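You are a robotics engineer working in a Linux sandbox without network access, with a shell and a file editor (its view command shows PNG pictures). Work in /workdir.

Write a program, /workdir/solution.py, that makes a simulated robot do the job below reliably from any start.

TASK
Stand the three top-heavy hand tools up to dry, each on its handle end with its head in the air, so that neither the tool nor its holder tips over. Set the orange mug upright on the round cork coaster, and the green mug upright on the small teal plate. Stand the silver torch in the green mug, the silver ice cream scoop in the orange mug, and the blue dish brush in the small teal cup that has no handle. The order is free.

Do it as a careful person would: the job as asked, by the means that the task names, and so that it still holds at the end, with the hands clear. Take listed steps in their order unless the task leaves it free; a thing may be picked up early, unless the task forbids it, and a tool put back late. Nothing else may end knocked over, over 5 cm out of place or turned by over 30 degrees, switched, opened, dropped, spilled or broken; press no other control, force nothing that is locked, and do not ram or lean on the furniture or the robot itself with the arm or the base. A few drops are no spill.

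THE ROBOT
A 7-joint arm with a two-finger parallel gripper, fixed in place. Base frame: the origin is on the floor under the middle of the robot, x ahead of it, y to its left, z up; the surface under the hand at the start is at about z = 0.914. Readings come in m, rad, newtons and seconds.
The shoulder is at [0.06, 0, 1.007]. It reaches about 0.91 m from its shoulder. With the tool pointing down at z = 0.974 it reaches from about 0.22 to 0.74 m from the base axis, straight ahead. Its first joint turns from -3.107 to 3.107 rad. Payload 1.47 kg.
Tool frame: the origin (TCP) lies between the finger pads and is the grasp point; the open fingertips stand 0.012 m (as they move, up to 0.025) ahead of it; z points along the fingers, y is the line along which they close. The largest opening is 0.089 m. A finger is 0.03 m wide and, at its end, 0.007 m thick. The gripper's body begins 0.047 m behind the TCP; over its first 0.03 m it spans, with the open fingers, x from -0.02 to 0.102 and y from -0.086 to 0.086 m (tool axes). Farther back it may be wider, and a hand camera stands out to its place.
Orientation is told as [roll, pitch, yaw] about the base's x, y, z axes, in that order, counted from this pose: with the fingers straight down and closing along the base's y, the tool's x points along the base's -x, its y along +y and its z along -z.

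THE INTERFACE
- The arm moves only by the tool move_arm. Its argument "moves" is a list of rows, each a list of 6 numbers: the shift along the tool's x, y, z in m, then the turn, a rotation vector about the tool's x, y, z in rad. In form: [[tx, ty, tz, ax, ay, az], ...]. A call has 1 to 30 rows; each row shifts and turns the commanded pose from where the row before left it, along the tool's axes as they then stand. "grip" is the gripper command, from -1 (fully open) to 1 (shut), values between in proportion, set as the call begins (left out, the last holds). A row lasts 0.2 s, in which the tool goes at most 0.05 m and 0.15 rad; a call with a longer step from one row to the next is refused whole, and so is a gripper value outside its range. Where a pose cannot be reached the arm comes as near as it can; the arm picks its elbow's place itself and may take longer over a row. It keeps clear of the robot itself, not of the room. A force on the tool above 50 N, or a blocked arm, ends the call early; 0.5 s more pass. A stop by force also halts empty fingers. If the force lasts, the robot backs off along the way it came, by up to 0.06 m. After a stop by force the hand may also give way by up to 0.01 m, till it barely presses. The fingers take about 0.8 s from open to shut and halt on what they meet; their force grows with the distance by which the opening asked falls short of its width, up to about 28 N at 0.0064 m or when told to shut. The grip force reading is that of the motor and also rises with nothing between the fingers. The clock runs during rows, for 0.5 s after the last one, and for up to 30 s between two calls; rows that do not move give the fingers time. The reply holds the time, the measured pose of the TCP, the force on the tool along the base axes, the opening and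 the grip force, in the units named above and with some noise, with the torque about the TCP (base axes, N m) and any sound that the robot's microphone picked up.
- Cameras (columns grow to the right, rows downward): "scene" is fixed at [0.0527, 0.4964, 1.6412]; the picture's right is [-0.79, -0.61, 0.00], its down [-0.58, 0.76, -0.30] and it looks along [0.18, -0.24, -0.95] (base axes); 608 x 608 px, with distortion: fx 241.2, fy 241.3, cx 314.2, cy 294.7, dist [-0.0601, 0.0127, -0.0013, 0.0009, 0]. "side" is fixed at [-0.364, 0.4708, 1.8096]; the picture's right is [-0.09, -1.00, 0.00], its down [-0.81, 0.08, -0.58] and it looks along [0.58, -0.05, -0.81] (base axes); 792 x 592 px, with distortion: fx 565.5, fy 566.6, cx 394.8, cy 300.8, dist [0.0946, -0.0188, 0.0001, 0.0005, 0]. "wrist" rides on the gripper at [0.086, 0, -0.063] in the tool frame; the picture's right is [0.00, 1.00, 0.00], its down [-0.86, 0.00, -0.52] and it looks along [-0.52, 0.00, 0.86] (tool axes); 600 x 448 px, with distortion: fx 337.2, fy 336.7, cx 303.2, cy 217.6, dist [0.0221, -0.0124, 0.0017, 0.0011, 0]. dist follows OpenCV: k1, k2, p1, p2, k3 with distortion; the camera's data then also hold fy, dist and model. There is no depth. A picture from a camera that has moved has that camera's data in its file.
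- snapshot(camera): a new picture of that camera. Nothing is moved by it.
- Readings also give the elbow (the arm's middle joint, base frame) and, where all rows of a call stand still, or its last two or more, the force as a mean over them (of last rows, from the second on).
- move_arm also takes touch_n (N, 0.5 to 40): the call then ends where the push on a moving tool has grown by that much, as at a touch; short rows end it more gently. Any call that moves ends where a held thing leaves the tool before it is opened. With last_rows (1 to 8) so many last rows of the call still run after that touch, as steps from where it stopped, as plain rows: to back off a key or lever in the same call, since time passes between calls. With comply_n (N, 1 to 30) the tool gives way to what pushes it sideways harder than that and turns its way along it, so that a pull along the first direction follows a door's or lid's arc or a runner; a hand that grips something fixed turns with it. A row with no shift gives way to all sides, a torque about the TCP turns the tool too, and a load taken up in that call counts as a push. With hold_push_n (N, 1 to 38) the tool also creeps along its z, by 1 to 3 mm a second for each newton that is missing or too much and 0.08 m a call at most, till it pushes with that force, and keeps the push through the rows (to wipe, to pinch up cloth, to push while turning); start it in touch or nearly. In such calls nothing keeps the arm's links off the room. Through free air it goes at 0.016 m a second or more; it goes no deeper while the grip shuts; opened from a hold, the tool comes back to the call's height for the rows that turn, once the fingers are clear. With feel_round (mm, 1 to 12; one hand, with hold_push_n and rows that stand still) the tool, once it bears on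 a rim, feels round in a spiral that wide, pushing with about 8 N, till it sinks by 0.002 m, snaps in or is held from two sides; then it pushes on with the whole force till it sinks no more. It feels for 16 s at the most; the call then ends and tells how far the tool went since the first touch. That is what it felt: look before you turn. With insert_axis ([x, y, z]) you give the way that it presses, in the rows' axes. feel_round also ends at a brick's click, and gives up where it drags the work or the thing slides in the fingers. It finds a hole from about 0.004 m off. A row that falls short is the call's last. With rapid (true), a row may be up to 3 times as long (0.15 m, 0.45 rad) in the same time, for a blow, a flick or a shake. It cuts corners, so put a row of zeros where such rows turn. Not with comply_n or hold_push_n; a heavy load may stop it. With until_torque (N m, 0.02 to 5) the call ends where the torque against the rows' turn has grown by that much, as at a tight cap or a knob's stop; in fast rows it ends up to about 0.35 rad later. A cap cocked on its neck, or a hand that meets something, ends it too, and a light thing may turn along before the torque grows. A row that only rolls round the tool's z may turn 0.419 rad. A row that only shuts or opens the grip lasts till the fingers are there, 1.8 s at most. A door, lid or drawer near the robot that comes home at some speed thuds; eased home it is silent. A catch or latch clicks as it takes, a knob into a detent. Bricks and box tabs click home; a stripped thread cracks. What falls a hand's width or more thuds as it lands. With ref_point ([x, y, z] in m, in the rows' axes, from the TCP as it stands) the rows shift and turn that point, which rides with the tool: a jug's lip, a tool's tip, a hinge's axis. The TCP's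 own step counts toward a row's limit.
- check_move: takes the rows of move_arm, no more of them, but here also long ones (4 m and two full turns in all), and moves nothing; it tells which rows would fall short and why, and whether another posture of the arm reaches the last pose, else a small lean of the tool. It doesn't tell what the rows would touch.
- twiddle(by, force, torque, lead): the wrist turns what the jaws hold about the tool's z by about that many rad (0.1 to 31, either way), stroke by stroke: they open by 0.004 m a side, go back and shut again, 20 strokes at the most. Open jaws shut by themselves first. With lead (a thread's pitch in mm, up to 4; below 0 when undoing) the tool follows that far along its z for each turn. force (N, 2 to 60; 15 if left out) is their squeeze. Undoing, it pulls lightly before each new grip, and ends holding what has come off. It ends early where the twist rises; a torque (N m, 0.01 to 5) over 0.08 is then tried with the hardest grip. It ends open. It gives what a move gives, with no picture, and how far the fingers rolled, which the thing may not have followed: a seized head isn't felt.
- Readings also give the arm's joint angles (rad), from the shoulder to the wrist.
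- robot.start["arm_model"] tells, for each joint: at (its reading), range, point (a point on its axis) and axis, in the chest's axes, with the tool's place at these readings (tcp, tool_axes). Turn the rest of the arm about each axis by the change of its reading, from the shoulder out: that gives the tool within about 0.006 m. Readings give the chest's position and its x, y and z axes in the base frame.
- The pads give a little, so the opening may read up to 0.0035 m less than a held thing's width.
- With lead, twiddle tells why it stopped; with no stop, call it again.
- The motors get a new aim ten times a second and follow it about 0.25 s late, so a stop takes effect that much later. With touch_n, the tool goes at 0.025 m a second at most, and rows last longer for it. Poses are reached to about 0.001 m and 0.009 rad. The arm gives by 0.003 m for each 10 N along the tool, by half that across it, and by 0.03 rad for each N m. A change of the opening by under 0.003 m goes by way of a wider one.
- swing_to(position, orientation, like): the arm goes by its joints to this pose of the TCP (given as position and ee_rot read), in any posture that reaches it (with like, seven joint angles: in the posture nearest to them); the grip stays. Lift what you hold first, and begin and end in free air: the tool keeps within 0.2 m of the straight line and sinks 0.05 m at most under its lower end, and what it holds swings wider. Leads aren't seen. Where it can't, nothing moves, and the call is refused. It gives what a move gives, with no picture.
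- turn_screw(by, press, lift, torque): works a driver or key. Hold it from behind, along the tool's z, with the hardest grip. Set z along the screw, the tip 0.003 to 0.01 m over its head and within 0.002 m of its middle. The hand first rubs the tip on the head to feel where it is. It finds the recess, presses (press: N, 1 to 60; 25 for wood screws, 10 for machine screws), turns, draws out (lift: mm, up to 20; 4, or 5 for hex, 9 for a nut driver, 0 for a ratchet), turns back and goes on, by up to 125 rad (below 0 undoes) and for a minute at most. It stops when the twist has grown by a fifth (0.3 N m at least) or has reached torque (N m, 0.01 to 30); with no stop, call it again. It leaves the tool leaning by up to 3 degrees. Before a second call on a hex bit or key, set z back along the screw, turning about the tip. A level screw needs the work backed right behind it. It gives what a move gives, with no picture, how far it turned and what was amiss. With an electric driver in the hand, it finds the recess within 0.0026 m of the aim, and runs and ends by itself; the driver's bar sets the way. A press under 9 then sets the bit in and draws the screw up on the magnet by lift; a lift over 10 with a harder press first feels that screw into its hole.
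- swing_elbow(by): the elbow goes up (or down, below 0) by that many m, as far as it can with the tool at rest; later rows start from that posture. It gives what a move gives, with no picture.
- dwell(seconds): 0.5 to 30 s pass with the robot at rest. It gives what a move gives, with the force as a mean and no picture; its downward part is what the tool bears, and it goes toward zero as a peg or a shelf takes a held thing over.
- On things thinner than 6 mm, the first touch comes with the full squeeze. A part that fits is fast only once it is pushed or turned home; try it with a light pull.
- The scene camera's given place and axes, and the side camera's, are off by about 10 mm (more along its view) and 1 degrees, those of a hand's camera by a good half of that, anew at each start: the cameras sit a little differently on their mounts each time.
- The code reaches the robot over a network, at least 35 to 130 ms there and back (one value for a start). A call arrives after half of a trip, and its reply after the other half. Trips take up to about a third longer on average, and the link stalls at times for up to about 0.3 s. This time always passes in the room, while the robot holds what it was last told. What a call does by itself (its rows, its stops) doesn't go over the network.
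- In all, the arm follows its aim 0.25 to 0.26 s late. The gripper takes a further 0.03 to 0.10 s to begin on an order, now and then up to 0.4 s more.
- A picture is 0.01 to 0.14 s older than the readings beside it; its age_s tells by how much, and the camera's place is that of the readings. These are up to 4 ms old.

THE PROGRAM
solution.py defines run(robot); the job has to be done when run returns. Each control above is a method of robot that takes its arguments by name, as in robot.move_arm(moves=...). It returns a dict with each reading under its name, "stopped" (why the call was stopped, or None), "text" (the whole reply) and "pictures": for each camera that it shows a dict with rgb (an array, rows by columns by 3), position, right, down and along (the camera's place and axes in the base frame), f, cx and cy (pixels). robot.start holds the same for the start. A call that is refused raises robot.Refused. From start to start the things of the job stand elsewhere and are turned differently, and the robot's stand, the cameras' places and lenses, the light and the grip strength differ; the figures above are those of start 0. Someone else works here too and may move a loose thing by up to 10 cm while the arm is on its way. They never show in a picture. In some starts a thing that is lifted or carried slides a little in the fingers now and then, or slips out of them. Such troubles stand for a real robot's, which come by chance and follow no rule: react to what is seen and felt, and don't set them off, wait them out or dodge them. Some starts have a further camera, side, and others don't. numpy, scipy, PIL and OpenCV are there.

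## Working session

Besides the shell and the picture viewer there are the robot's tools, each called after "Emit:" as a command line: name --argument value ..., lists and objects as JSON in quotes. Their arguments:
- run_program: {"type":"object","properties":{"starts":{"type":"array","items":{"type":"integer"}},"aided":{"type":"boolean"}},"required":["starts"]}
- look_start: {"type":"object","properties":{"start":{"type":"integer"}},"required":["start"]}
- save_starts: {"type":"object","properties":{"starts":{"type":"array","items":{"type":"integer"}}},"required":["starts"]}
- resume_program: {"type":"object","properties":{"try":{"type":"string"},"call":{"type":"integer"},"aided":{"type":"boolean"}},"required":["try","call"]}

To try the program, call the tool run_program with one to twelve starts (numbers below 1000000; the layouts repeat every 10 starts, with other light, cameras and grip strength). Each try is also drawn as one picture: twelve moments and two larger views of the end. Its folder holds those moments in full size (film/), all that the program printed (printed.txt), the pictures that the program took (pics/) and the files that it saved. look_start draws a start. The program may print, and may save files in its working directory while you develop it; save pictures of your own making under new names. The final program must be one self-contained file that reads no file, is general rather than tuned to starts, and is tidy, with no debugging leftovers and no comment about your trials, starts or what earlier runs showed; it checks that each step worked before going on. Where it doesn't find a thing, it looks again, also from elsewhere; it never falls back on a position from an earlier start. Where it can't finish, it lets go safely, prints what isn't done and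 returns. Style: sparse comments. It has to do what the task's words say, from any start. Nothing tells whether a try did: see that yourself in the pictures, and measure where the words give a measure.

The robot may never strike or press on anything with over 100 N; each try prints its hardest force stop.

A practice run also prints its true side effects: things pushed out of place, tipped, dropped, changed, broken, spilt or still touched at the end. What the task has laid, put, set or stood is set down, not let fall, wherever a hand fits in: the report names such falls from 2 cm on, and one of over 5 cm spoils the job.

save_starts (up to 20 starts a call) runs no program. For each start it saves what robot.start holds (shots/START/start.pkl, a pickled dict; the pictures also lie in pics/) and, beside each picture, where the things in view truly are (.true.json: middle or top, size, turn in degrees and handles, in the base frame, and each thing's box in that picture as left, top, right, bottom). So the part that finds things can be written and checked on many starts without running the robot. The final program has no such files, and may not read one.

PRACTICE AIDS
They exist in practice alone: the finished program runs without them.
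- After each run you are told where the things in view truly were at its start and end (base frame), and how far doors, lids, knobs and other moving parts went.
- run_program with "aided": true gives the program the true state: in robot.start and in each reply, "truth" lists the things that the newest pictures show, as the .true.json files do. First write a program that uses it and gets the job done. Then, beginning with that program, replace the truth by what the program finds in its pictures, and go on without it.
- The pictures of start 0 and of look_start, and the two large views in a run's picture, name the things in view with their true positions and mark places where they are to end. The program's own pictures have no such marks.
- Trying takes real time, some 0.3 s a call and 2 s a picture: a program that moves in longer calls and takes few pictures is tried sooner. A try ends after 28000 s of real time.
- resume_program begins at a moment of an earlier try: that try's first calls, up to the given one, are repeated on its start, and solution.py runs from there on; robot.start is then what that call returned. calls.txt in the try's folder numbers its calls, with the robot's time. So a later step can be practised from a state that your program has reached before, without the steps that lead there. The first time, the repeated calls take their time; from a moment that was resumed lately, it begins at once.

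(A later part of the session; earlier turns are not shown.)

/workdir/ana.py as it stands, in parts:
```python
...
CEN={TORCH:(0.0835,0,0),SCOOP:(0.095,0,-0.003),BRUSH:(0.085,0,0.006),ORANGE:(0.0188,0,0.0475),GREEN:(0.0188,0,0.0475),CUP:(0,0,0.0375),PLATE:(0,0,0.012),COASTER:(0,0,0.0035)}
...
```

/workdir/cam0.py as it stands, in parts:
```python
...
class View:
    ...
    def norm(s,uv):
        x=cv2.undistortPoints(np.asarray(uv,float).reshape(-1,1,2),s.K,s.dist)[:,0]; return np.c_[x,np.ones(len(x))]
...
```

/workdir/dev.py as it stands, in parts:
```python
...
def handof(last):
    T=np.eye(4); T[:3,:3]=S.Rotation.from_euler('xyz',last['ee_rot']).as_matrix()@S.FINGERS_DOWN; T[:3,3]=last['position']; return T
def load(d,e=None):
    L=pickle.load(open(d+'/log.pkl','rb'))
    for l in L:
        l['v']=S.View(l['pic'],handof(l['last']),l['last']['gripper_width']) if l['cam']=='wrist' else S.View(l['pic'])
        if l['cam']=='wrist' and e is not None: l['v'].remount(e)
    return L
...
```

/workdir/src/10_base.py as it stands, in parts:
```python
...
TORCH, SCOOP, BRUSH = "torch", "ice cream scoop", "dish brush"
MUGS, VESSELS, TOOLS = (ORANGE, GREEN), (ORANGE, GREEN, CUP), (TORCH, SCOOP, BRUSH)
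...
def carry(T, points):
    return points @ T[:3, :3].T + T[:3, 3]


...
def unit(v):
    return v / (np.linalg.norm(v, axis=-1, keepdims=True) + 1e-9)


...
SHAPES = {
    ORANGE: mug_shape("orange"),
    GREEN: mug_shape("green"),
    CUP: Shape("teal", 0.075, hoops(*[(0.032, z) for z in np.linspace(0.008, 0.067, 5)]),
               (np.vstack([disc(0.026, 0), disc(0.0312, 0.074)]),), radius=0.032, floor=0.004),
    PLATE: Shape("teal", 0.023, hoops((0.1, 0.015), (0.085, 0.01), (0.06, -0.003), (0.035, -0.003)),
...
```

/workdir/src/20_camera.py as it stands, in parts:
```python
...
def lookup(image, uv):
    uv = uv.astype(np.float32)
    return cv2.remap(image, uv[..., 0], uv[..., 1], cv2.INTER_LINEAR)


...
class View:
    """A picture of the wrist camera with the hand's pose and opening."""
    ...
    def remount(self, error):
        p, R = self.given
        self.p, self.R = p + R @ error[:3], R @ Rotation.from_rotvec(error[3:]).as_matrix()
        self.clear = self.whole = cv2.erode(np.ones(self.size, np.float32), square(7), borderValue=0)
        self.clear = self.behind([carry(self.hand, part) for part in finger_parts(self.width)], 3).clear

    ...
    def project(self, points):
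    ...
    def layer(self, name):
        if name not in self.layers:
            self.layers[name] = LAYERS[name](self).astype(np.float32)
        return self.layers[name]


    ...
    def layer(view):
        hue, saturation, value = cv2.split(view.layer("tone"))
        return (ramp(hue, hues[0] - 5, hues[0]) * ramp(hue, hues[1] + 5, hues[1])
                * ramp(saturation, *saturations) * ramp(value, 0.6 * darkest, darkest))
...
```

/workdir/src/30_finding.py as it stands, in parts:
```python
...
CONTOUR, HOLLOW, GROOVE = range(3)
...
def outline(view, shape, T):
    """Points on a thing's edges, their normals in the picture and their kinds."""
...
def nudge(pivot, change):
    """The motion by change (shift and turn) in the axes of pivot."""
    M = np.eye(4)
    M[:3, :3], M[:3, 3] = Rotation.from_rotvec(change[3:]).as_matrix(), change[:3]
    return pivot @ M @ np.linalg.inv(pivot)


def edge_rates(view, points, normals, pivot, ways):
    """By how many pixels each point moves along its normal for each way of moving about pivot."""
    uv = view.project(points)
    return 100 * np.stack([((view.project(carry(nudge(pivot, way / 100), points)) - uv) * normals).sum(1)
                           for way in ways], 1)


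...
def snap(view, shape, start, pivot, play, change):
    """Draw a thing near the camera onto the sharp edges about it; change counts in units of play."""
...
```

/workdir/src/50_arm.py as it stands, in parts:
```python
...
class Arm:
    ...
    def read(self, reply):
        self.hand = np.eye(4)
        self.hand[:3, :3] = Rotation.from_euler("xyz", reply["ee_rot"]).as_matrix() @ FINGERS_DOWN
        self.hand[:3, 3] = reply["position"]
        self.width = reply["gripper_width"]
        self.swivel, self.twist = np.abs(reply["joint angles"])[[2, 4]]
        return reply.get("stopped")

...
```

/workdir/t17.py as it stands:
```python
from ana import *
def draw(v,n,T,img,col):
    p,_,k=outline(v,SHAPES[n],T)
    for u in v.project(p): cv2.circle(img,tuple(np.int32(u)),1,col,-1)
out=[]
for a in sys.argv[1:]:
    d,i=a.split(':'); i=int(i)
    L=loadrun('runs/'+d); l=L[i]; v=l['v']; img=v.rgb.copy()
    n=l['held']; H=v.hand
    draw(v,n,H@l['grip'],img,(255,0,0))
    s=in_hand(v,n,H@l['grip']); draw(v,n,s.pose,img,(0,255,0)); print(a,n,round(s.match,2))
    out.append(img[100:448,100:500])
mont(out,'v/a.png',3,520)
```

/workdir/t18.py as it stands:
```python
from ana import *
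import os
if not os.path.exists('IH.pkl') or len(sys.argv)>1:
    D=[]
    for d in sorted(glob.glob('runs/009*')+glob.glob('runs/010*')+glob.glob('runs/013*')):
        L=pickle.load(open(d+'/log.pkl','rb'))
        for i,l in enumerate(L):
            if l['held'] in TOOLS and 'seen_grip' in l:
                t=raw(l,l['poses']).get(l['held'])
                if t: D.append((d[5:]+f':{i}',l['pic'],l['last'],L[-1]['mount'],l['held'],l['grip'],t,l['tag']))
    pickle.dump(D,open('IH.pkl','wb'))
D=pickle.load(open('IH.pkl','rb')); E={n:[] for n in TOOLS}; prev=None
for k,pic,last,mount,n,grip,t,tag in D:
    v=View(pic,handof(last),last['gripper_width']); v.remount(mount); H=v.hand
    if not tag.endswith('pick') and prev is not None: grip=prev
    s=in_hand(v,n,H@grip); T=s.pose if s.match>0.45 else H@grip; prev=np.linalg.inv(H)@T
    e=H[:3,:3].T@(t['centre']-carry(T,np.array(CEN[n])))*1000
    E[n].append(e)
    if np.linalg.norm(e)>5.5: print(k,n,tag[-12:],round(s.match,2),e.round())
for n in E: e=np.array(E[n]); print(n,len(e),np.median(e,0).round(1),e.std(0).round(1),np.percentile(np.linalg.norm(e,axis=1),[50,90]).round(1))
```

View /workdir/v/a.png

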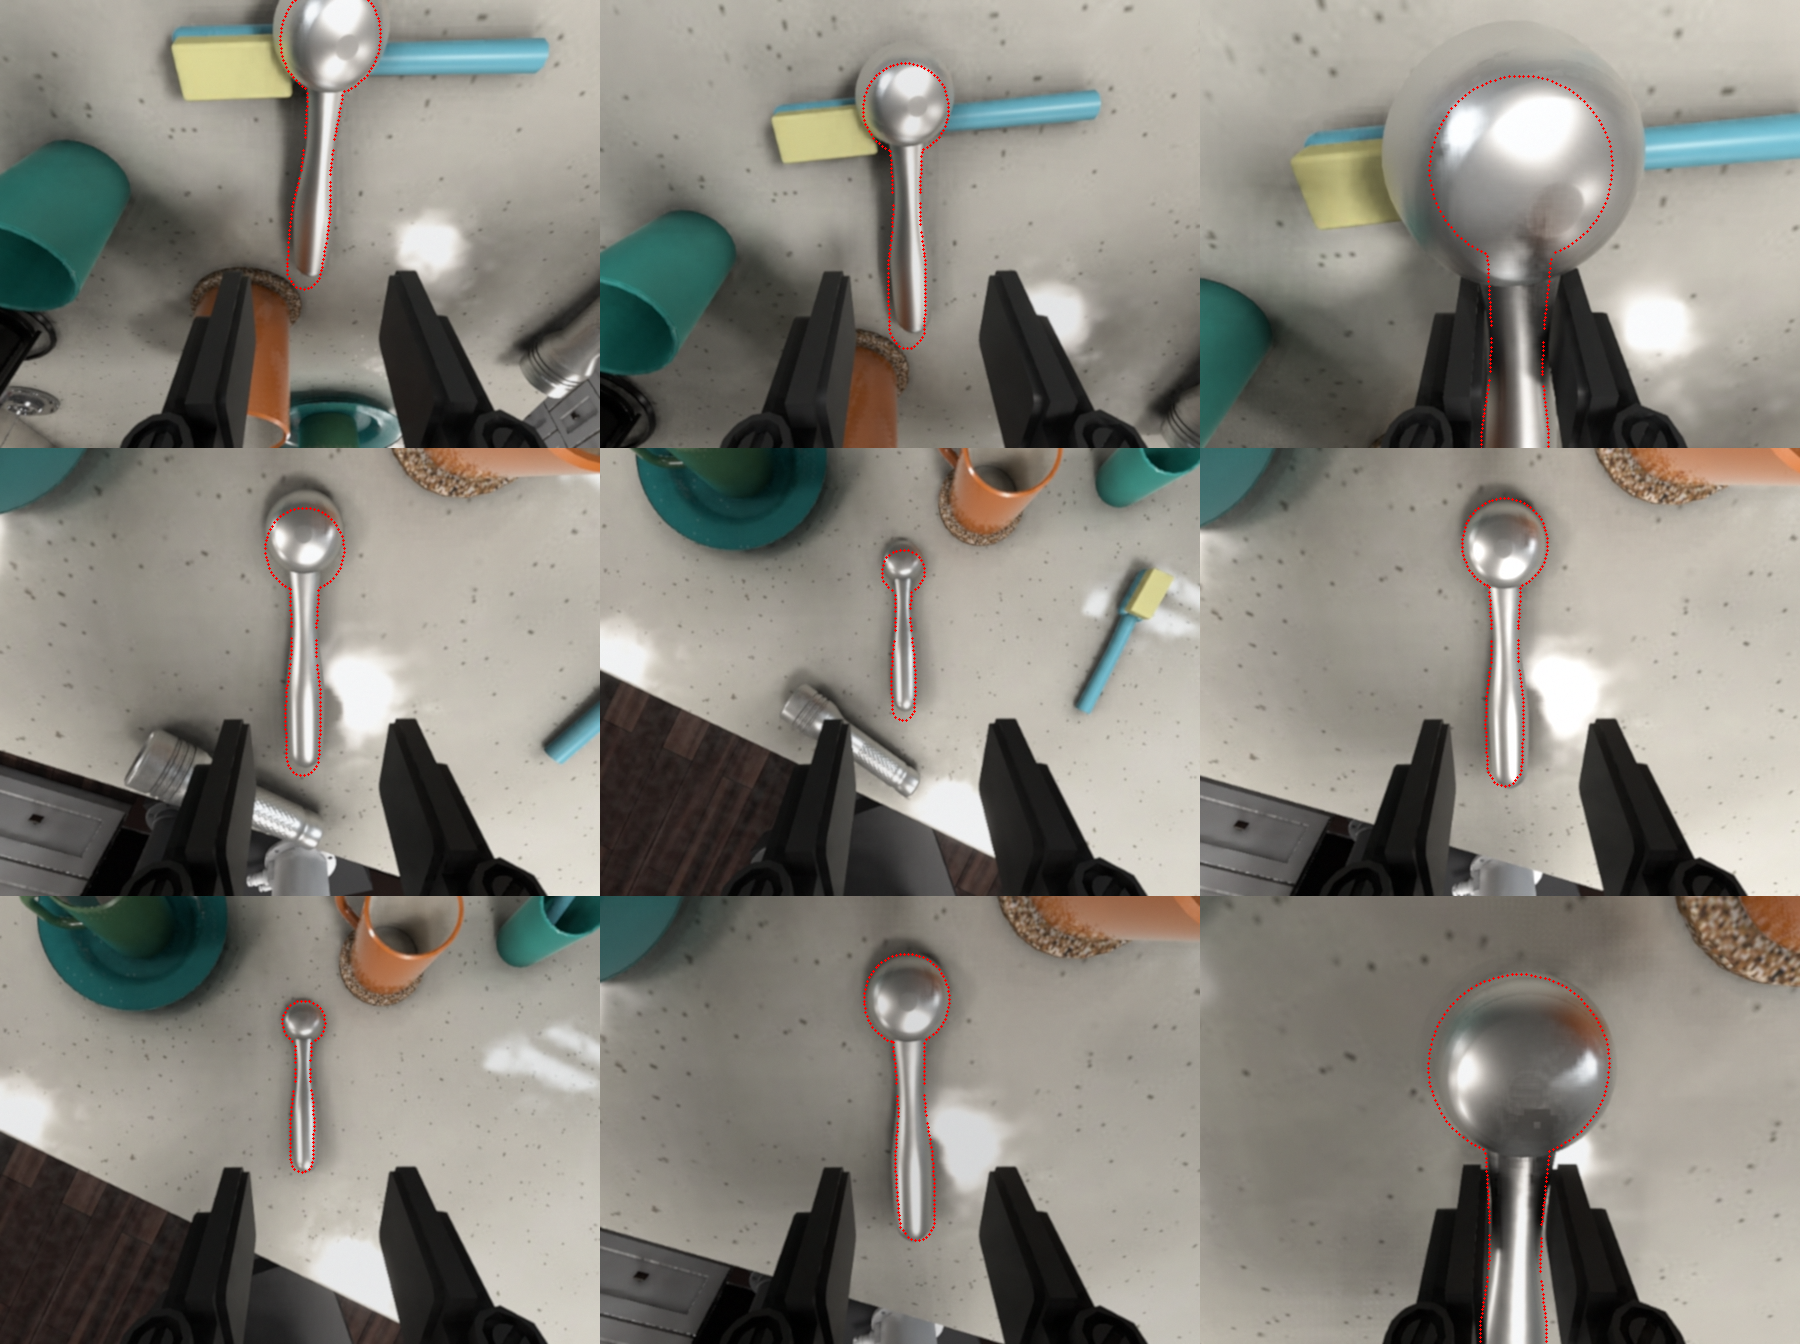

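```bash
cd /workdir; sed -i "s#glob.glob('runs/013\*')#glob.glob('runs/013*')+glob.glob('runs/014*')#" t18.py; python t18.py x | tail -3; cat > t21.py <<'E'
from ana import *
D=pickle.load(open('IH.pkl','rb')); E={n:[] for n in TOOLS}
def track(view,name,T,bonus):
    pinch = view.hand.copy()
    pinch[:3, 3] = T[:3, 3] + T[:3, 0] * ((pinch - T)[:3, 3] @ T[:3, 0])
    play = np.array([0.008, 0.002, 0.008, 0.1, 0.15, 0.03])
    r=[snap(view, SHAPES[name], T, pinch, play, np.array([x, 0, z, 0, turn, 0])) for x, z, turn in itertools.product((0, -1), (0, 1), (0, 1, -1))]
    r[0].match+=bonus
    return max(r,key=lambda s:s.match)
for k,pic,last,mount,n,grip,t,tag in D:
    v=View(pic,handof(last),last['gripper_width']); v.remount(mount); H=v.hand
    def err(G): return H[:3,:3].T@(t['centre']-carry(H@G,np.array(CEN[n])))*1000
    if tag.endswith('pick'):
        G0=grip; s=track(v,n,H@grip,0.03); est=np.linalg.inv(H)@s.pose; bias=np.linalg.inv(est)@G0; e0=err(G0); ok=s.match>0.45; continue
    s=track(v,n,H@est,0.03)
    if s.match>0.45: est=np.linalg.inv(H)@s.pose
    true=err(G0)-e0; e=err(est@bias)-e0
    E[n].append(np.r_[true,e])
    if np.linalg.norm(e)>3 or np.linalg.norm(true)>3: print(k,n[:5],tag[-8:],round(s.match,2),'slid',true.round(),'err',e.round())
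for n in E: e=np.array(E[n]); print(n,len(e),e.std(0).round(1),np.percentile(np.linalg.norm(e[:,3:],axis=1),[50,90]).round(1))
E
python t21.py
```

```text
torch 82 [ 2.5 -0.9 -4.3] [1.1 1.1 1.8] [5.1 6.4]
ice cream scoop 100 [ 0.7  0.3 -4.2] [2.7 1.6 5.9] [ 4.7 11.9]
dish brush 143 [ 1.5 -0.9 -1.8] [1.  1.3 4.9] [4.  8.8]
009_start21:40 ice c ver>seek 0.57 slid [ 0.  0. -0.] err [ 1. -1.  4.]
009_start21:44 ice c ver>seek 0.64 slid [ 0.  0. -2.] err [-3. -2. -3.]
009_start21:45 ice c >deliver 0.66 slid [-0. -0. -1.] err [-3. -2. -2.]
010_start23:31 dish  >deliver 0.66 slid [1. 3. 2.] err [0. 0. 1.]
010_start23:38 dish  ver>seek 0.64 slid [ 0. -0.  0.] err [ 3. -1. -3.]
010_start23:39 dish  >deliver 0.64 slid [0. 0. 0.] err [-4. -0.  1.]
010_start23:46 ice c >deliver 0.7 slid [-0. -0.  0.] err [ 2. -2.  5.]
010_start23:52 torch ver>seek 0.73 slid [-0. -0.  1.] err [ 2. -0.  2.]
010_start24:37 dish  >deliver 0.27 slid [ -1. -10.  -0.] err [ -1. -10.  -1.]
010_start25:36 ice c ver>seek 0.73 slid [ 0. -1. -0.] err [ 2. -3.  2.]
010_start25:37 ice c >deliver 0.75 slid [-1. -1. -0.] err [ 2. -2.  2.]
010_start27:36 ice c ver>seek 0.74 slid [ 0. -0.  0.] err [2. 0. 4.]
010_start27:37 ice c >deliver 0.44 slid [-1.  6. -0.] err [0. 7. 3.]
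010_start28:32 ice c >deliver 0.4 slid [ 0. -8. -0.] err [ 2. -7.  1.]
010_start29:25 dish  >deliver 0.62 slid [-0. -5.  0.] err [ 0. -2.  2.]
010_start29:39 ice c >deliver 0.35 slid [ 2. 10. -0.] err [4. 9. 1.]
010_start29:55 ice c ver>seek 0.61 slid [-0. -0. -0.] err [ 0. -1.  4.]
010_start29:56 ice c ver>seek 0.63 slid [-1.  1.  1.] err [ 1. -1.  8.]
010_start29:57 ice c ver>seek 0.58 slid [-2. -0.  2.] err [-0. -1. 11.]
010_start7:16 torch ver>seek 0.71 slid [1. 0. 3.] err [ 0. -1. -2.]
010_start7:17 torch >deliver 0.75 slid [1. 0. 3.] err [-0.  0. -1.]
013_start31:23 dish  >deliver 0.67 slid [-0.  0. -0.] err [0. 0. 3.]
013_start33:36 torch ver>seek 0.72 slid [-1.  1.  4.] err [-1.  1.  1.]
013_start36:37 ice c >deliver 0.7 slid [ 3. -1.  2.] err [-0. -4.  2.]
013_start36:44 torch ver>seek 0.65 slid [-0. -0.  1.] err [ 1. -3. -2.]
013_start36:45 torch >deliver 0.7 slid [-0.  0.  0.] err [-0.  1.  6.]
013_start38:29 torch ver>seek 0.73 slid [-0. -0.  6.] err [ 1. -1. -1.]
013_start38:30 torch >deliver 0.76 slid [-1. -0.  7.] err [ 0. -1.  0.]
013_start38:58 dish  >deliver 0.77 slid [-3. -0.  2.] err [ 0. -0. -2.]
013_start39:39 ice c >deliver 0.69 slid [ 1. -1.  1.] err [ 0. -1.  4.]
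014_start40:33 dish  ver>seek 0.6 slid [-5. -1. 20.] err [-1.  0. -0.]
014_start40:34 dish  >deliver 0.67 slid [-6. -0. 20.] err [-1.  0.  1.]
014_start40:53 ice c ver>seek 0.67 slid [ 4. -0.  2.] err [ 1. -1. -0.]
014_start40:54 ice c >deliver 0.69 slid [ 4. -0.  3.] err [ 1. -1.  1.]
014_start41:33 dish  ver>seek 0.65 slid [ 1.  0. -0.] err [5. 1. 1.]
014_start41:34 dish  >deliver 0.68 slid [-0. -0.  0.] err [5. 0. 2.]
014_start42:48 ice c ver>seek 0.69 slid [ 2.  0. 12.] err [-1.  0.  2.]
014_start42:49 ice c >deliver 0.7 slid [11.  0. 14.] err [-1.  0.  1.]
014_start43:32 dish  ver>seek 0.64 slid [1. 0. 1.] err [ 0. -2.  6.]
014_start43:33 dish  >deliver 0.65 slid [1. 0. 1.] err [-0. -2.  8.]
014_start43:34 dish  ver>seek 0.65 slid [0. 1. 0.] err [-0. -1.  7.]
014_start43:35 dish  >deliver 0.66 slid [0. 1. 0.] err [-0. -1.  7.]
014_start43:36 dish  ver>seek 0.63 slid [-0.  0.  1.] err [-1. -2.  6.]
014_start43:37 dish  >deliver 0.65 slid [ 0.  1. -0.] err [-1. -1.  6.]
014_start43:45 dish  >deliver 0.67 slid [ 0. -0.  0.] err [-2. -0.  4.]
014_start43:47 dish  >deliver 0.66 slid [-0. -0.  1.] err [-2. -1.  4.]
014_start43:48 dish  ver>seek 0.65 slid [-0.  0.  1.] err [-1.  0.  3.]
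014_start43:49 dish  >deliver 0.66 slid [-0. -0.  0.] err [-2. -1.  4.]
014_start43:56 dish  ver>seek 0.64 slid [ 0. -0. -0.] err [-1. -1.  4.]
014_start43:57 dish  >deliver 0.65 slid [-0.  0.  0.] err [-2. -1.  6.]
014_start43:58 dish  ver>seek 0.65 slid [ 0. -0. -0.] err [-1. -1.  5.]
014_start43:59 dish  >deliver 0.67 slid [ 0. -0. -0.] err [-2. -1.  6.]
014_start43:60 dish  ver>seek 0.64 slid [ 1. -0. -0.] err [-0. -1.  4.]
014_start43:61 dish  >deliver 0.67 slid [ 0.  0. -1.] err [-2. -1.  5.]
014_start43:68 dish  ver>seek 0.64 slid [-0.  0.  0.] err [-1. -1.  4.]
014_start43:69 dish  >deliver 0.65 slid [ 0. -0. -0.] err [-1. -1.  5.]
014_start43:70 dish  ver>seek 0.65 slid [-0.  1. -0.] err [-1. -0.  4.]
014_start43:71 dish  >deliver 0.67 slid [0. 1. 0.] err [-1. -0.  6.]
014_start43:72 dish  ver>seek 0.65 slid [-0.  0.  1.] err [-2. -0.  5.]
014_start43:73 dish  >deliver 0.66 slid [0. 1. 0.] err [-2. -0.  6.]
014_start43:80 dish  ver>seek 0.64 slid [-0.  0.  1.] err [-1.  0.  3.]
014_start43:81 dish  >deliver 0.66 slid [0. 0. 1.] err [-2. -1.  5.]
014_start43:83 dish  >deliver 0.66 slid [-0.  0.  1.] err [-3. -1.  5.]
014_start43:84 dish  ver>seek 0.64 slid [-0.  1.  0.] err [-1.  0.  3.]
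014_start43:85 dish  >deliver 0.66 slid [ 0.  0. -0.] err [-2. -1.  4.]
014_start43:93 dish  >deliver 0.66 slid [-0.  0. -0.] err [-2. -1.  4.]
014_start43:94 dish  ver>seek 0.67 slid [-0.  0. -0.] err [-1. -1.  3.]
014_start43:95 dish  >deliver 0.65 slid [-0.  0. -0.] err [-1. -1.  5.]
014_start43:96 dish  ver>seek 0.65 slid [-1. -0. -0.] err [-1. -1.  3.]
014_start43:97 dish  >deliver 0.67 slid [-0. -0. -1.] err [-1. -2.  4.]
014_start44:44 ice c ver>seek 0.71 slid [1. 1. 8.] err [2. 0. 3.]
014_start44:45 ice c >deliver 0.71 slid [ 5.  1. 12.] err [ 1. -0.  0.]
014_start45:38 dish  ver>seek 0.62 slid [ 0.  1. -0.] err [ 6.  1. -1.]
014_start45:53 ice c >deliver 0.69 slid [-0.  0.  1.] err [-1.  1.  5.]
014_start46:100 ice c ver>seek 0.59 slid [-0. -0.  0.] err [-2. -1.  8.]
014_start46:101 ice c >deliver 0.64 slid [0. 0. 0.] err [-3. -1.  5.]
014_start47:16 torch ver>seek 0.69 slid [-1. -1.  4.] err [-5. -0. -1.]
014_start47:17 torch >deliver 0.72 slid [-2. -2.  4.] err [-5.  1. -1.]
torch 52 [0.8 0.5 1.7 1.3 1.2 1.4] [1.8 2.7]
ice cream scoop 66 [1.7 1.9 2.9 1.2 2.  2.3] [2.3 5.8]
dish brush 99 [0.9 1.3 2.8 1.5 1.2 2.3] [2.2 5.9]
```

```bash
cd /workdir; cat > t22.py <<'E'
from ana import *
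D=pickle.load(open('IH.pkl','rb')); E={n:[] for n in TOOLS}
PLAY = np.array([0.008, 0.002, 0.008, 0.1, 0.15, 0.03])
def edges_near(view, points, normals, sigma):
    steps, n = np.linspace(-2.5, 2.5, 41) * sigma, normals[:, None]
    at = view.project(points)[:, None] + n * steps[:, None]
    across, along = (np.abs(lookup(view.layer("smooth"), at + d) - lookup(view.layer("smooth"), at - d)).max(-1)
                     for d in (n, n[..., ::-1] * [1, -1]))
    edges = np.maximum(across - along, 0)
    edges *= lookup(view.whole, at) / (edges + 0.08)
    pulls = edges ** 2 * np.exp(-0.5 * (steps / sigma) ** 2) + 1e-9
    return pulls @ steps / pulls.sum(1), pulls.sum(1), (edges * np.exp(-0.5 * (steps / 2.5) ** 2)).max(1)
def pinch_of(view,T):
    pinch = view.hand.copy()
    pinch[:3, 3] = T[:3, 3] + T[:3, 0] * ((pinch - T)[:3, 3] @ T[:3, 0]); return pinch
def snap2(view, model, pivot, play, change):
    for sigma in (8, 6, 4, 3, 2, 1.5, 1.5):
        points, normals, worth = model(nudge(pivot, change * play))
        rates = edge_rates(view, points, normals, pivot, np.diag(play))
        offsets, pulls, sharp = edges_near(view, points, normals, sigma)
        weights = worth * pulls / (pulls + 0.5) / (2 * sigma ** 2)
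        change = change + 1.3 * np.linalg.solve(rates.T * weights @ rates + np.eye(6), rates.T * weights @ offsets - change)
    shown=lookup(view.whole, view.project(points)[None])[0]
    return np.average(sharp, weights=worth*shown+1e-9) - 0.01 * change @ change, nudge(pivot, change * play)
def landmarks(view,name,T):
    def model(M):
        p,n,k=outline(view,SHAPES[name],M@T); return p,n,np.where(k==HOLLOW,2,1)
    _,M=snap2(view,model,pinch_of(view,T),PLAY*[0.4,1,0.4,1,0.1,1],np.zeros(6))
    points,normals,worth=model(M)
    pixel=(normals@view.R[:,:2].T)*((points-view.p)@view.R[:,2:])/view.K[0,0]
    for sigma in SIG:
        offsets,pulls,sharp=edges_near(view,points,normals,sigma); points=points+pixel*offsets[:,None]
    keep=sharp>KEEP
    return carry(np.linalg.inv(T),np.stack([points,points+pixel])[:,keep]),worth[keep]
def track(view,marks,T):
    def model(M):
        p=carry(M@T,marks[0]); uv=view.project(p); return p[0],unit(uv[1]-uv[0]),marks[1]
    r=[snap2(view,model,pinch_of(view,T),PLAY,np.array([x,0,z,0,turn,0])) for x,z,turn in itertools.product((0,-1),(0,1),(0,1,-1))]
    k=np.argmax([a[0] for a in r]+np.eye(12)[0]*0.03)
    return r[k][0],r[k][1]@T
SIG=eval(sys.argv[1]); KEEP=float(sys.argv[2]); M=[]
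for k,pic,last,mount,n,grip,t,tag in D:
    if k.startswith('009_start21') and n==SCOOP or k.startswith('010_start29') and n==SCOOP: continue
    v=View(pic,handof(last),last['gripper_width']); v.remount(mount); H=v.hand
    def err(G): return H[:3,:3].T@(t['centre']-carry(H@G,np.array(CEN[n])))*1000
    if tag.endswith('pick'):
        est=G0=grip; marks=landmarks(v,n,H@grip); e0=err(G0); continue
    m,T=track(v,marks,H@est); M.append(m)
    if m>0.45: est=np.linalg.inv(H)@T
    true=err(G0)-e0; e=err(est)-e0
    if abs(true[1])<4: E[n].append(np.r_[true,e])
    if len(sys.argv)>3 and (np.linalg.norm(e)>3): print(k,n[:5],tag[-8:],round(m,2),'slid',true.round(),'err',e.round())
for n in E: e=np.array(E[n]); print(n,len(e),e.std(0).round(1),np.percentile(np.linalg.norm(e[:,3:],axis=1),[50,90,100]).round(1))
print(np.percentile(M,[2,10,50,90]).round(2))
E
python t22.py "(4,3,2,1.5,1.5)" 0.4 v & python t22.py "(3,2,1.5,1.5)" 0.25; wait
```

```text
torch 52 [0.8 0.5 1.7 1.5 1.2 1.2] [1.7 2.9 6.8]
ice cream scoop 50 [1.9 0.6 3.3 1.  1.4 3.1] [ 1.9  3.8 17.9]
dish brush 97 [0.9 0.5 2.9 0.8 0.8 2.6] [ 2.1  3.6 13.8]
[0.41 0.62 0.7  0.74]
010_start23:45 ice c ver>seek 0.71 slid [-0. -1.  0.] err [ 1. -1.  3.]
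010_start23:46 ice c >deliver 0.73 slid [-0. -0.  0.] err [ 1. -1.  4.]
010_start24:23 ice c >deliver 0.76 slid [ 1. -0.  2.] err [ 2. -2.  2.]
010_start24:29 torch ver>seek 0.65 slid [-0.  0.  0.] err [-5.  2. -3.]
010_start24:30 torch >deliver 0.68 slid [-1. -1.  0.] err [-5.  1. -4.]
010_start24:37 dish  >deliver 0.26 slid [ -1. -10.  -0.] err [ -1. -10.  -2.]
010_start25:36 ice c ver>seek 0.73 slid [ 0. -1. -0.] err [ 1. -3.  1.]
010_start25:37 ice c >deliver 0.74 slid [-1. -1. -0.] err [ 1. -2.  2.]
010_start26:34 ice c ver>seek 0.72 slid [-1.  0. -0.] err [0. 0. 3.]
010_start27:29 dish  ver>seek 0.49 slid [-0.  0. -1.] err [ -2.  -1. -14.]
010_start27:30 dish  >deliver 0.55 slid [0. 0. 0.] err [ -2.  -1. -14.]
010_start27:36 ice c ver>seek 0.71 slid [ 0. -0.  0.] err [2. 0. 3.]
010_start27:37 ice c >deliver 0.46 slid [-1.  6. -0.] err [8. 4. 5.]
010_start28:32 ice c >deliver 0.4 slid [ 0. -8. -0.] err [ 1. -7.  0.]
013_start36:30 dish  >deliver 0.67 slid [ 0.  1. -1.] err [ 3.  0. -6.]
013_start36:37 ice c >deliver 0.69 slid [ 3. -1.  2.] err [-1. -4.  1.]
014_start43:32 dish  ver>seek 0.66 slid [1. 0. 1.] err [ 1. -1.  3.]
014_start43:33 dish  >deliver 0.69 slid [1. 0. 1.] err [ 2. -1.  4.]
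014_start43:34 dish  ver>seek 0.66 slid [0. 1. 0.] err [ 1. -0.  3.]
014_start43:35 dish  >deliver 0.7 slid [0. 1. 0.] err [ 2. -1.  3.]
014_start43:36 dish  ver>seek 0.65 slid [-0.  0.  1.] err [ 1. -1.  3.]
014_start43:37 dish  >deliver 0.68 slid [ 0.  1. -0.] err [ 1. -1.  3.]
014_start43:47 dish  >deliver 0.73 slid [-0. -0.  1.] err [-0. -1.  3.]
014_start43:49 dish  >deliver 0.71 slid [-0. -0.  0.] err [-0. -1.  3.]
014_start43:57 dish  >deliver 0.71 slid [-0.  0.  0.] err [-0. -1.  3.]
014_start43:59 dish  >deliver 0.72 slid [ 0. -0. -0.] err [ 0. -1.  3.]
014_start43:69 dish  >deliver 0.69 slid [ 0. -0. -0.] err [ 0. -1.  3.]
014_start43:71 dish  >deliver 0.69 slid [0. 1. 0.] err [0. 0. 3.]
014_start43:72 dish  ver>seek 0.69 slid [-0.  0.  1.] err [-1. -0.  4.]
014_start43:73 dish  >deliver 0.7 slid [0. 1. 0.] err [-0. -0.  3.]
014_start43:81 dish  >deliver 0.72 slid [0. 0. 1.] err [ 0. -1.  3.]
014_start43:83 dish  >deliver 0.72 slid [-0.  0.  1.] err [-0. -1.  4.]
014_start43:84 dish  ver>seek 0.7 slid [-0.  1.  0.] err [-1.  0.  3.]
014_start43:85 dish  >deliver 0.72 slid [ 0.  0. -0.] err [ 0. -1.  3.]
014_start43:109 ice c >deliver 0.73 slid [ 0. -1.  0.] err [-1.  1.  4.]
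014_start45:53 ice c >deliver 0.71 slid [-0.  0.  1.] err [-1.  2.  4.]
014_start46:59 ice c ver>seek 0.5 slid [ 0.  0. -0.] err [-2. -1.  4.]
014_start46:60 ice c >deliver 0.56 slid [-0.  1. -1.] err [-3. -0.  3.]
014_start46:61 ice c ver>seek 0.55 slid [ 0.  0. -1.] err [-3. -1.  2.]
014_start46:63 ice c ver>seek 0.57 slid [ 0. -0. -0.] err [-3. -2.  2.]
014_start46:100 ice c ver>seek 0.55 slid [-0. -0.  0.] err [ 1. -2. -7.]
014_start46:101 ice c >deliver 0.6 slid [0. 0. 0.] err [  3.  -2. -12.]
014_start47:17 torch >deliver 0.59 slid [-2. -2.  4.] err [-3.  1. -2.]
torch 52 [0.8 0.5 1.7 1.4 1.3 1.2] [1.9 2.8 6.8]
ice cream scoop 50 [1.9 0.6 3.3 1.3 1.4 2.6] [ 2.3  4.4 12.1]
dish brush 97 [0.9 0.5 2.9 0.9 0.7 2.6] [ 2.   3.4 14.1]
[0.5  0.62 0.7  0.74]
```

```bash
cd /workdir; cat > t23.py <<'E'
from ana import *
D=pickle.load(open('IH.pkl','rb')); R=[]
for k,pic,last,mount,n,grip,t,tag in D:
    v=View(pic,handof(last),last['gripper_width']); H=v.hand; C=np.eye(4); C[:3,3],C[:3,:3]=v.given
    G=np.linalg.inv(H)@C; r=np.r_[G[:3,3]*1000,Rotation.from_matrix(G[:3,:3]).as_rotvec()*1000]
    if tag.endswith('pick'): r0=r; G0=G
    else: R.append(np.r_[(G-G0)[:3,3]*1000,Rotation.from_matrix(G[:3,:3]@G0[:3,:3].T).as_rotvec()*1000])
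    if k.startswith('014_start43:3'): print(k,r.round(1))
R=np.array(R); print(np.median(R,0),np.percentile(np.abs(R),[50,90,99],axis=0))
print({a:b for a,b in pic.items() if a!='rgb'}, last['position'],last['ee_rot'])
E
python t23.py
```

```text
014_start43:31 [  86.3   -1.2  -62.2 -422.8 -426.8 1529.9]
014_start43:32 [  85.4   -0.4  -63.6 -426.7 -425.9 1530.8]
014_start43:33 [  85.3   -0.6  -63.8 -427.8 -426.1 1530.7]
014_start43:34 [  85.3   -0.7  -64.  -427.7 -426.3 1530.7]
014_start43:35 [  85.1   -0.1  -63.8 -427.7 -426.3 1530.3]
014_start43:36 [  85.2   -0.4  -63.7 -425.5 -427.2 1529.7]
014_start43:37 [  85.5   -0.4  -64.1 -428.9 -424.9 1530.9]
[-0.54   0.009 -0.594 -0.432 -0.309  0.143] [[0.577 0.57  0.683 1.41  0.937 0.796]
 [1.445 1.528 1.532 3.577 2.465 2.217]
 [1.906 6.921 1.807 7.669 4.121 4.652]]
{'position': array([0.247, 0.544, 1.267]), 'right': array([ 0.945, -0.326,  0.   ]), 'down': array([-0.241, -0.697, -0.675]), 'along': array([ 0.22 ,  0.638, -0.738]), 'f': 337.2, 'cx': 303.2, 'cy': 217.6, 'fy': 336.7, 'dist': array([ 0.022, -0.012,  0.002,  0.001,  0.   ]), 'model': 'radial', 'age_s': 0.02} [0.2594, 0.5789, 1.167] [0.004, 1.286, -1.899]
```

```bash
cd /workdir; python - <<'E'
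s=open('t22.py').read()
s=s.replace("""    v=View(pic,handof(last),last['gripper_width']); v.remount(mount); H=v.hand
""","""    v=View(pic,handof(last),last['gripper_width']); v.remount(mount); H=v.hand
    C=np.eye(4); C[:3,3],C[:3,:3]=v.given
    if tag.endswith('pick'): G=np.linalg.inv(H)@C
    H=v.hand=C@np.linalg.inv(G)
""")
open('t22.py','w').write(s)
import pickle
print(repr(pickle.load(open('IH.pkl','rb'))[5][1]['position'].tolist()),pickle.load(open('IH.pkl','rb'))[5][1]['right'].tolist())
E
python t22.py "(4,3,2,1.5,1.5)" 0.4 v > a.txt & python t22.py "(3,2,1.5,1.5)" 0.25; wait; cat a.txt
```

```text
[0.2847, 0.6366, 1.2709] [0.944, -0.3299, -0.0001]
torch 52 [1.  1.1 1.6 1.5 1.2 1.2] [1.8 3.  6.7]
ice cream scoop 52 [1.9 1.1 3.1 1.1 1.4 3.1] [ 2.1  3.7 18.1]
dish brush 99 [1.1 0.7 2.9 0.8 0.8 2.5] [ 2.1  3.6 13.7]
[0.42 0.64 0.7  0.74]
010_start23:46 ice c >deliver 0.73 slid [ 2. -1.  2.] err [ 1. -1.  4.]
010_start24:23 ice c >deliver 0.76 slid [ 1. -2.  2.] err [ 2. -2.  2.]
010_start24:29 torch ver>seek 0.65 slid [-0. -0.  0.] err [-5.  2. -3.]
010_start24:30 torch >deliver 0.68 slid [-0. -1.  0.] err [-5.  1. -4.]
010_start25:36 ice c ver>seek 0.74 slid [ 1. -2. -0.] err [ 1. -3.  1.]
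010_start25:37 ice c >deliver 0.74 slid [ 1. -2. -0.] err [ 1. -2.  2.]
010_start26:34 ice c ver>seek 0.72 slid [-1.  1.  0.] err [0. 0. 3.]
010_start27:29 dish  ver>seek 0.49 slid [1. 0. 0.] err [ -2.  -2. -14.]
010_start27:30 dish  >deliver 0.55 slid [ 1. -0.  1.] err [ -2.  -1. -14.]
010_start27:36 ice c ver>seek 0.71 slid [1. 1. 1.] err [2. 1. 3.]
013_start36:37 ice c >deliver 0.7 slid [ 4. -3.  2.] err [-1. -4.  1.]
014_start43:32 dish  ver>seek 0.67 slid [ 2. -1.  3.] err [ 1. -1.  3.]
014_start43:33 dish  >deliver 0.69 slid [ 2. -0.  3.] err [ 2. -1.  4.]
014_start43:34 dish  ver>seek 0.66 slid [2. 0. 3.] err [ 1. -0.  3.]
014_start43:35 dish  >deliver 0.7 slid [ 2. -0.  2.] err [ 2. -1.  3.]
014_start43:36 dish  ver>seek 0.65 slid [ 1. -1.  3.] err [ 1. -1.  3.]
014_start43:37 dish  >deliver 0.68 slid [ 1. -0.  2.] err [ 1. -1.  3.]
014_start43:47 dish  >deliver 0.73 slid [-0. -0.  2.] err [-0. -1.  3.]
014_start43:49 dish  >deliver 0.71 slid [-0. -1.  2.] err [-0. -1.  3.]
014_start43:57 dish  >deliver 0.71 slid [ 0. -0.  2.] err [-0. -1.  3.]
014_start43:59 dish  >deliver 0.72 slid [ 0. -0.  2.] err [ 0. -1.  3.]
014_start43:69 dish  >deliver 0.69 slid [ 1. -0.  2.] err [ 0. -1.  3.]
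014_start43:71 dish  >deliver 0.69 slid [0. 0. 2.] err [ 0. -0.  3.]
014_start43:72 dish  ver>seek 0.69 slid [-0.  0.  2.] err [-1. -0.  3.]
014_start43:73 dish  >deliver 0.7 slid [0. 0. 2.] err [-0. -0.  3.]
014_start43:81 dish  >deliver 0.72 slid [ 0. -0.  2.] err [ 0. -1.  3.]
014_start43:83 dish  >deliver 0.72 slid [-0. -1.  2.] err [-0. -1.  4.]
014_start43:84 dish  ver>seek 0.7 slid [-0.  0.  2.] err [-1.  0.  3.]
014_start43:85 dish  >deliver 0.72 slid [ 0. -0.  2.] err [ 0. -1.  3.]
014_start43:109 ice c >deliver 0.73 slid [-0.  1.  1.] err [-1.  1.  4.]
014_start45:53 ice c >deliver 0.71 slid [-0.  2.  1.] err [-1.  2.  4.]
014_start46:59 ice c ver>seek 0.47 slid [ 2. -1.  1.] err [ 4. -0.  3.]
014_start46:60 ice c >deliver 0.47 slid [ 1. -0.  0.] err [0. 0. 6.]
014_start46:61 ice c ver>seek 0.45 slid [ 2. -1.  0.] err [0. 0. 7.]
014_start46:62 ice c >deliver 0.45 slid [ 2. -0.  0.] err [-2. -0. 10.]
014_start46:63 ice c ver>seek 0.44 slid [ 2. -1.  1.] err [-2. -1. 10.]
014_start46:64 ice c >deliver 0.47 slid [ 2. -1.  0.] err [-3. -0. 10.]
014_start46:100 ice c ver>seek 0.55 slid [-0. -0.  1.] err [ 1. -2. -7.]
014_start46:101 ice c >deliver 0.57 slid [ 0. -0.  0.] err [  2.  -1. -17.]
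014_start47:17 torch >deliver 0.58 slid [-2.  0.  5.] err [-4.  1. -2.]
torch 52 [1.  1.1 1.6 1.4 1.3 1.2] [1.9 2.9 6.7]
ice cream scoop 52 [1.9 1.1 3.1 1.3 1.3 3.9] [ 2.3  7.  16.7]
dish brush 99 [1.1 0.7 2.9 0.9 0.8 2.5] [ 2.   3.4 13.7]
[0.47 0.64 0.7  0.74]
```

```bash
cd /workdir; python - <<'E'
s=open('t22.py').read()
s=s.replace("""    k=np.argmax([a[0] for a in r]+np.eye(12)[0]*0.03)
""","""    r=[snap2(view,model,pinch_of(view,T),PLAY*[0.1,0.3,0.1,0.3,0.04,0.3],np.zeros(6))]+r
    k=np.argmax([a[0] for a in r]+np.eye(13)[0]*float(sys.argv[3])); global GAIN; GAIN=max(a[0] for a in r[1:])-r[0][0]
""")
s=s.replace("if len(sys.argv)>3 and (np.linalg.norm(e)>3): print(k,n[:5],tag[-8:],round(m,2),","if len(sys.argv)>4 and (np.linalg.norm(e)>4.5 or GAIN>0.04): print(k,n[:5],tag[-8:],round(m,2),round(GAIN,2),")
open('t22.py','w').write(s)
E
python t22.py "(4,3,2,1.5,1.5)" 0.4 0.06 v > a.txt & python t22.py "(4,3,2,1.5,1.5)" 0.4 0.12; wait; cat a.txt; python t17.py 010_start27:28 010_start27:29 010_start24:28 010_start24:29 014_start46:100 014_start46:101 > /dev/null
```

```text
torch 52 [1.  1.1 1.6 0.9 1.2 0.9] [1.7 2.4 3.2]
ice cream scoop 52 [1.9 1.1 3.1 1.4 1.3 1.3] [2.3 3.8 4.5]
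dish brush 99 [1.1 0.7 2.9 0.8 0.7 1.1] [1.7 2.6 3.4]
[0.49 0.63 0.7  0.74]
010_start24:22 ice c ver>seek 0.72 0.04 slid [ 2. -1.  2.] err [ 2. -1.  2.]
010_start24:30 torch >deliver 0.67 0.09 slid [-0. -1.  0.] err [-5.  1. -3.]
010_start26:34 ice c ver>seek 0.72 0.12 slid [-1.  1.  0.] err [0. 0. 4.]
010_start27:17 torch >deliver 0.73 0.09 slid [-2. -0.  2.] err [-1. -1.  0.]
010_start7:16 torch ver>seek 0.67 0.2 slid [2. 0. 3.] err [ 0. -1. -2.]
010_start7:36 ice c ver>seek 0.71 0.19 slid [0. 1. 0.] err [0. 0. 2.]
013_start31:30 torch >deliver 0.71 0.07 slid [-3.  2.  0.] err [-1.  2. -1.]
013_start31:36 ice c ver>seek 0.69 0.06 slid [-0.  2.  0.] err [-1.  2. -2.]
013_start31:37 ice c >deliver 0.74 0.07 slid [1. 0. 3.] err [-2.  1.  1.]
013_start33:36 torch ver>seek 0.71 0.15 slid [-1.  1.  3.] err [-1.  1.  0.]
013_start34:49 ice c ver>seek 0.74 0.07 slid [0. 0. 1.] err [-1.  0. -0.]
013_start36:36 ice c ver>seek 0.65 0.04 slid [ 1. -1.  0.] err [ 0. -1.  1.]
013_start36:37 ice c >deliver 0.7 0.19 slid [ 4. -3.  2.] err [-1. -4.  0.]
013_start38:29 torch ver>seek 0.71 0.69 slid [ 1. -1.  5.] err [ 0. -2. -1.]
013_start38:58 dish  >deliver 0.74 0.12 slid [-2. -0.  1.] err [ 1. -0. -1.]
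014_start40:33 dish  ver>seek 0.57 0.17 slid [-4.  0. 21.] err [ 0. -0.  0.]
014_start40:53 ice c ver>seek 0.69 0.21 slid [ 5. -1.  3.] err [ 0. -2. -2.]
014_start42:48 ice c ver>seek 0.7 0.21 slid [ 2.  0. 12.] err [-1.  0. -0.]
014_start42:49 ice c >deliver 0.72 0.49 slid [10.  0. 14.] err [-1.  1. -0.]
014_start44:32 dish  ver>seek 0.64 0.04 slid [ 1. -0. -1.] err [ 1.  0. -0.]
014_start44:44 ice c ver>seek 0.72 0.22 slid [2. 0. 8.] err [ 1.  1. -2.]
014_start44:45 ice c >deliver 0.72 0.21 slid [ 6.  0. 12.] err [ 1.  0. -1.]
014_start44:57 torch >deliver 0.75 0.15 slid [-1.  0.  1.] err [ 1.  0. -0.]
014_start46:100 ice c ver>seek 0.55 0.07 slid [-0. -0.  1.] err [ 1. -2. -7.]
014_start46:101 ice c >deliver 0.58 0.0 slid [ 0. -0.  0.] err [ 2. -2. -8.]
014_start47:16 torch ver>seek 0.61 0.31 slid [-1. -0.  5.] err [-1. -0.  2.]
014_start47:52 ice c ver>seek 0.7 0.1 slid [ 0. -0.  1.] err [-1. -0. -1.]
torch 52 [1.  1.1 1.6 1.1 1.2 1. ] [1.7 2.6 6. ]
ice cream scoop 52 [1.9 1.1 3.1 1.5 1.3 2. ] [2.2 3.8 8.6]
dish brush 99 [1.1 0.7 2.9 0.8 0.7 1.1] [1.7 2.6 3.4]
[0.49 0.64 0.7  0.74]
```

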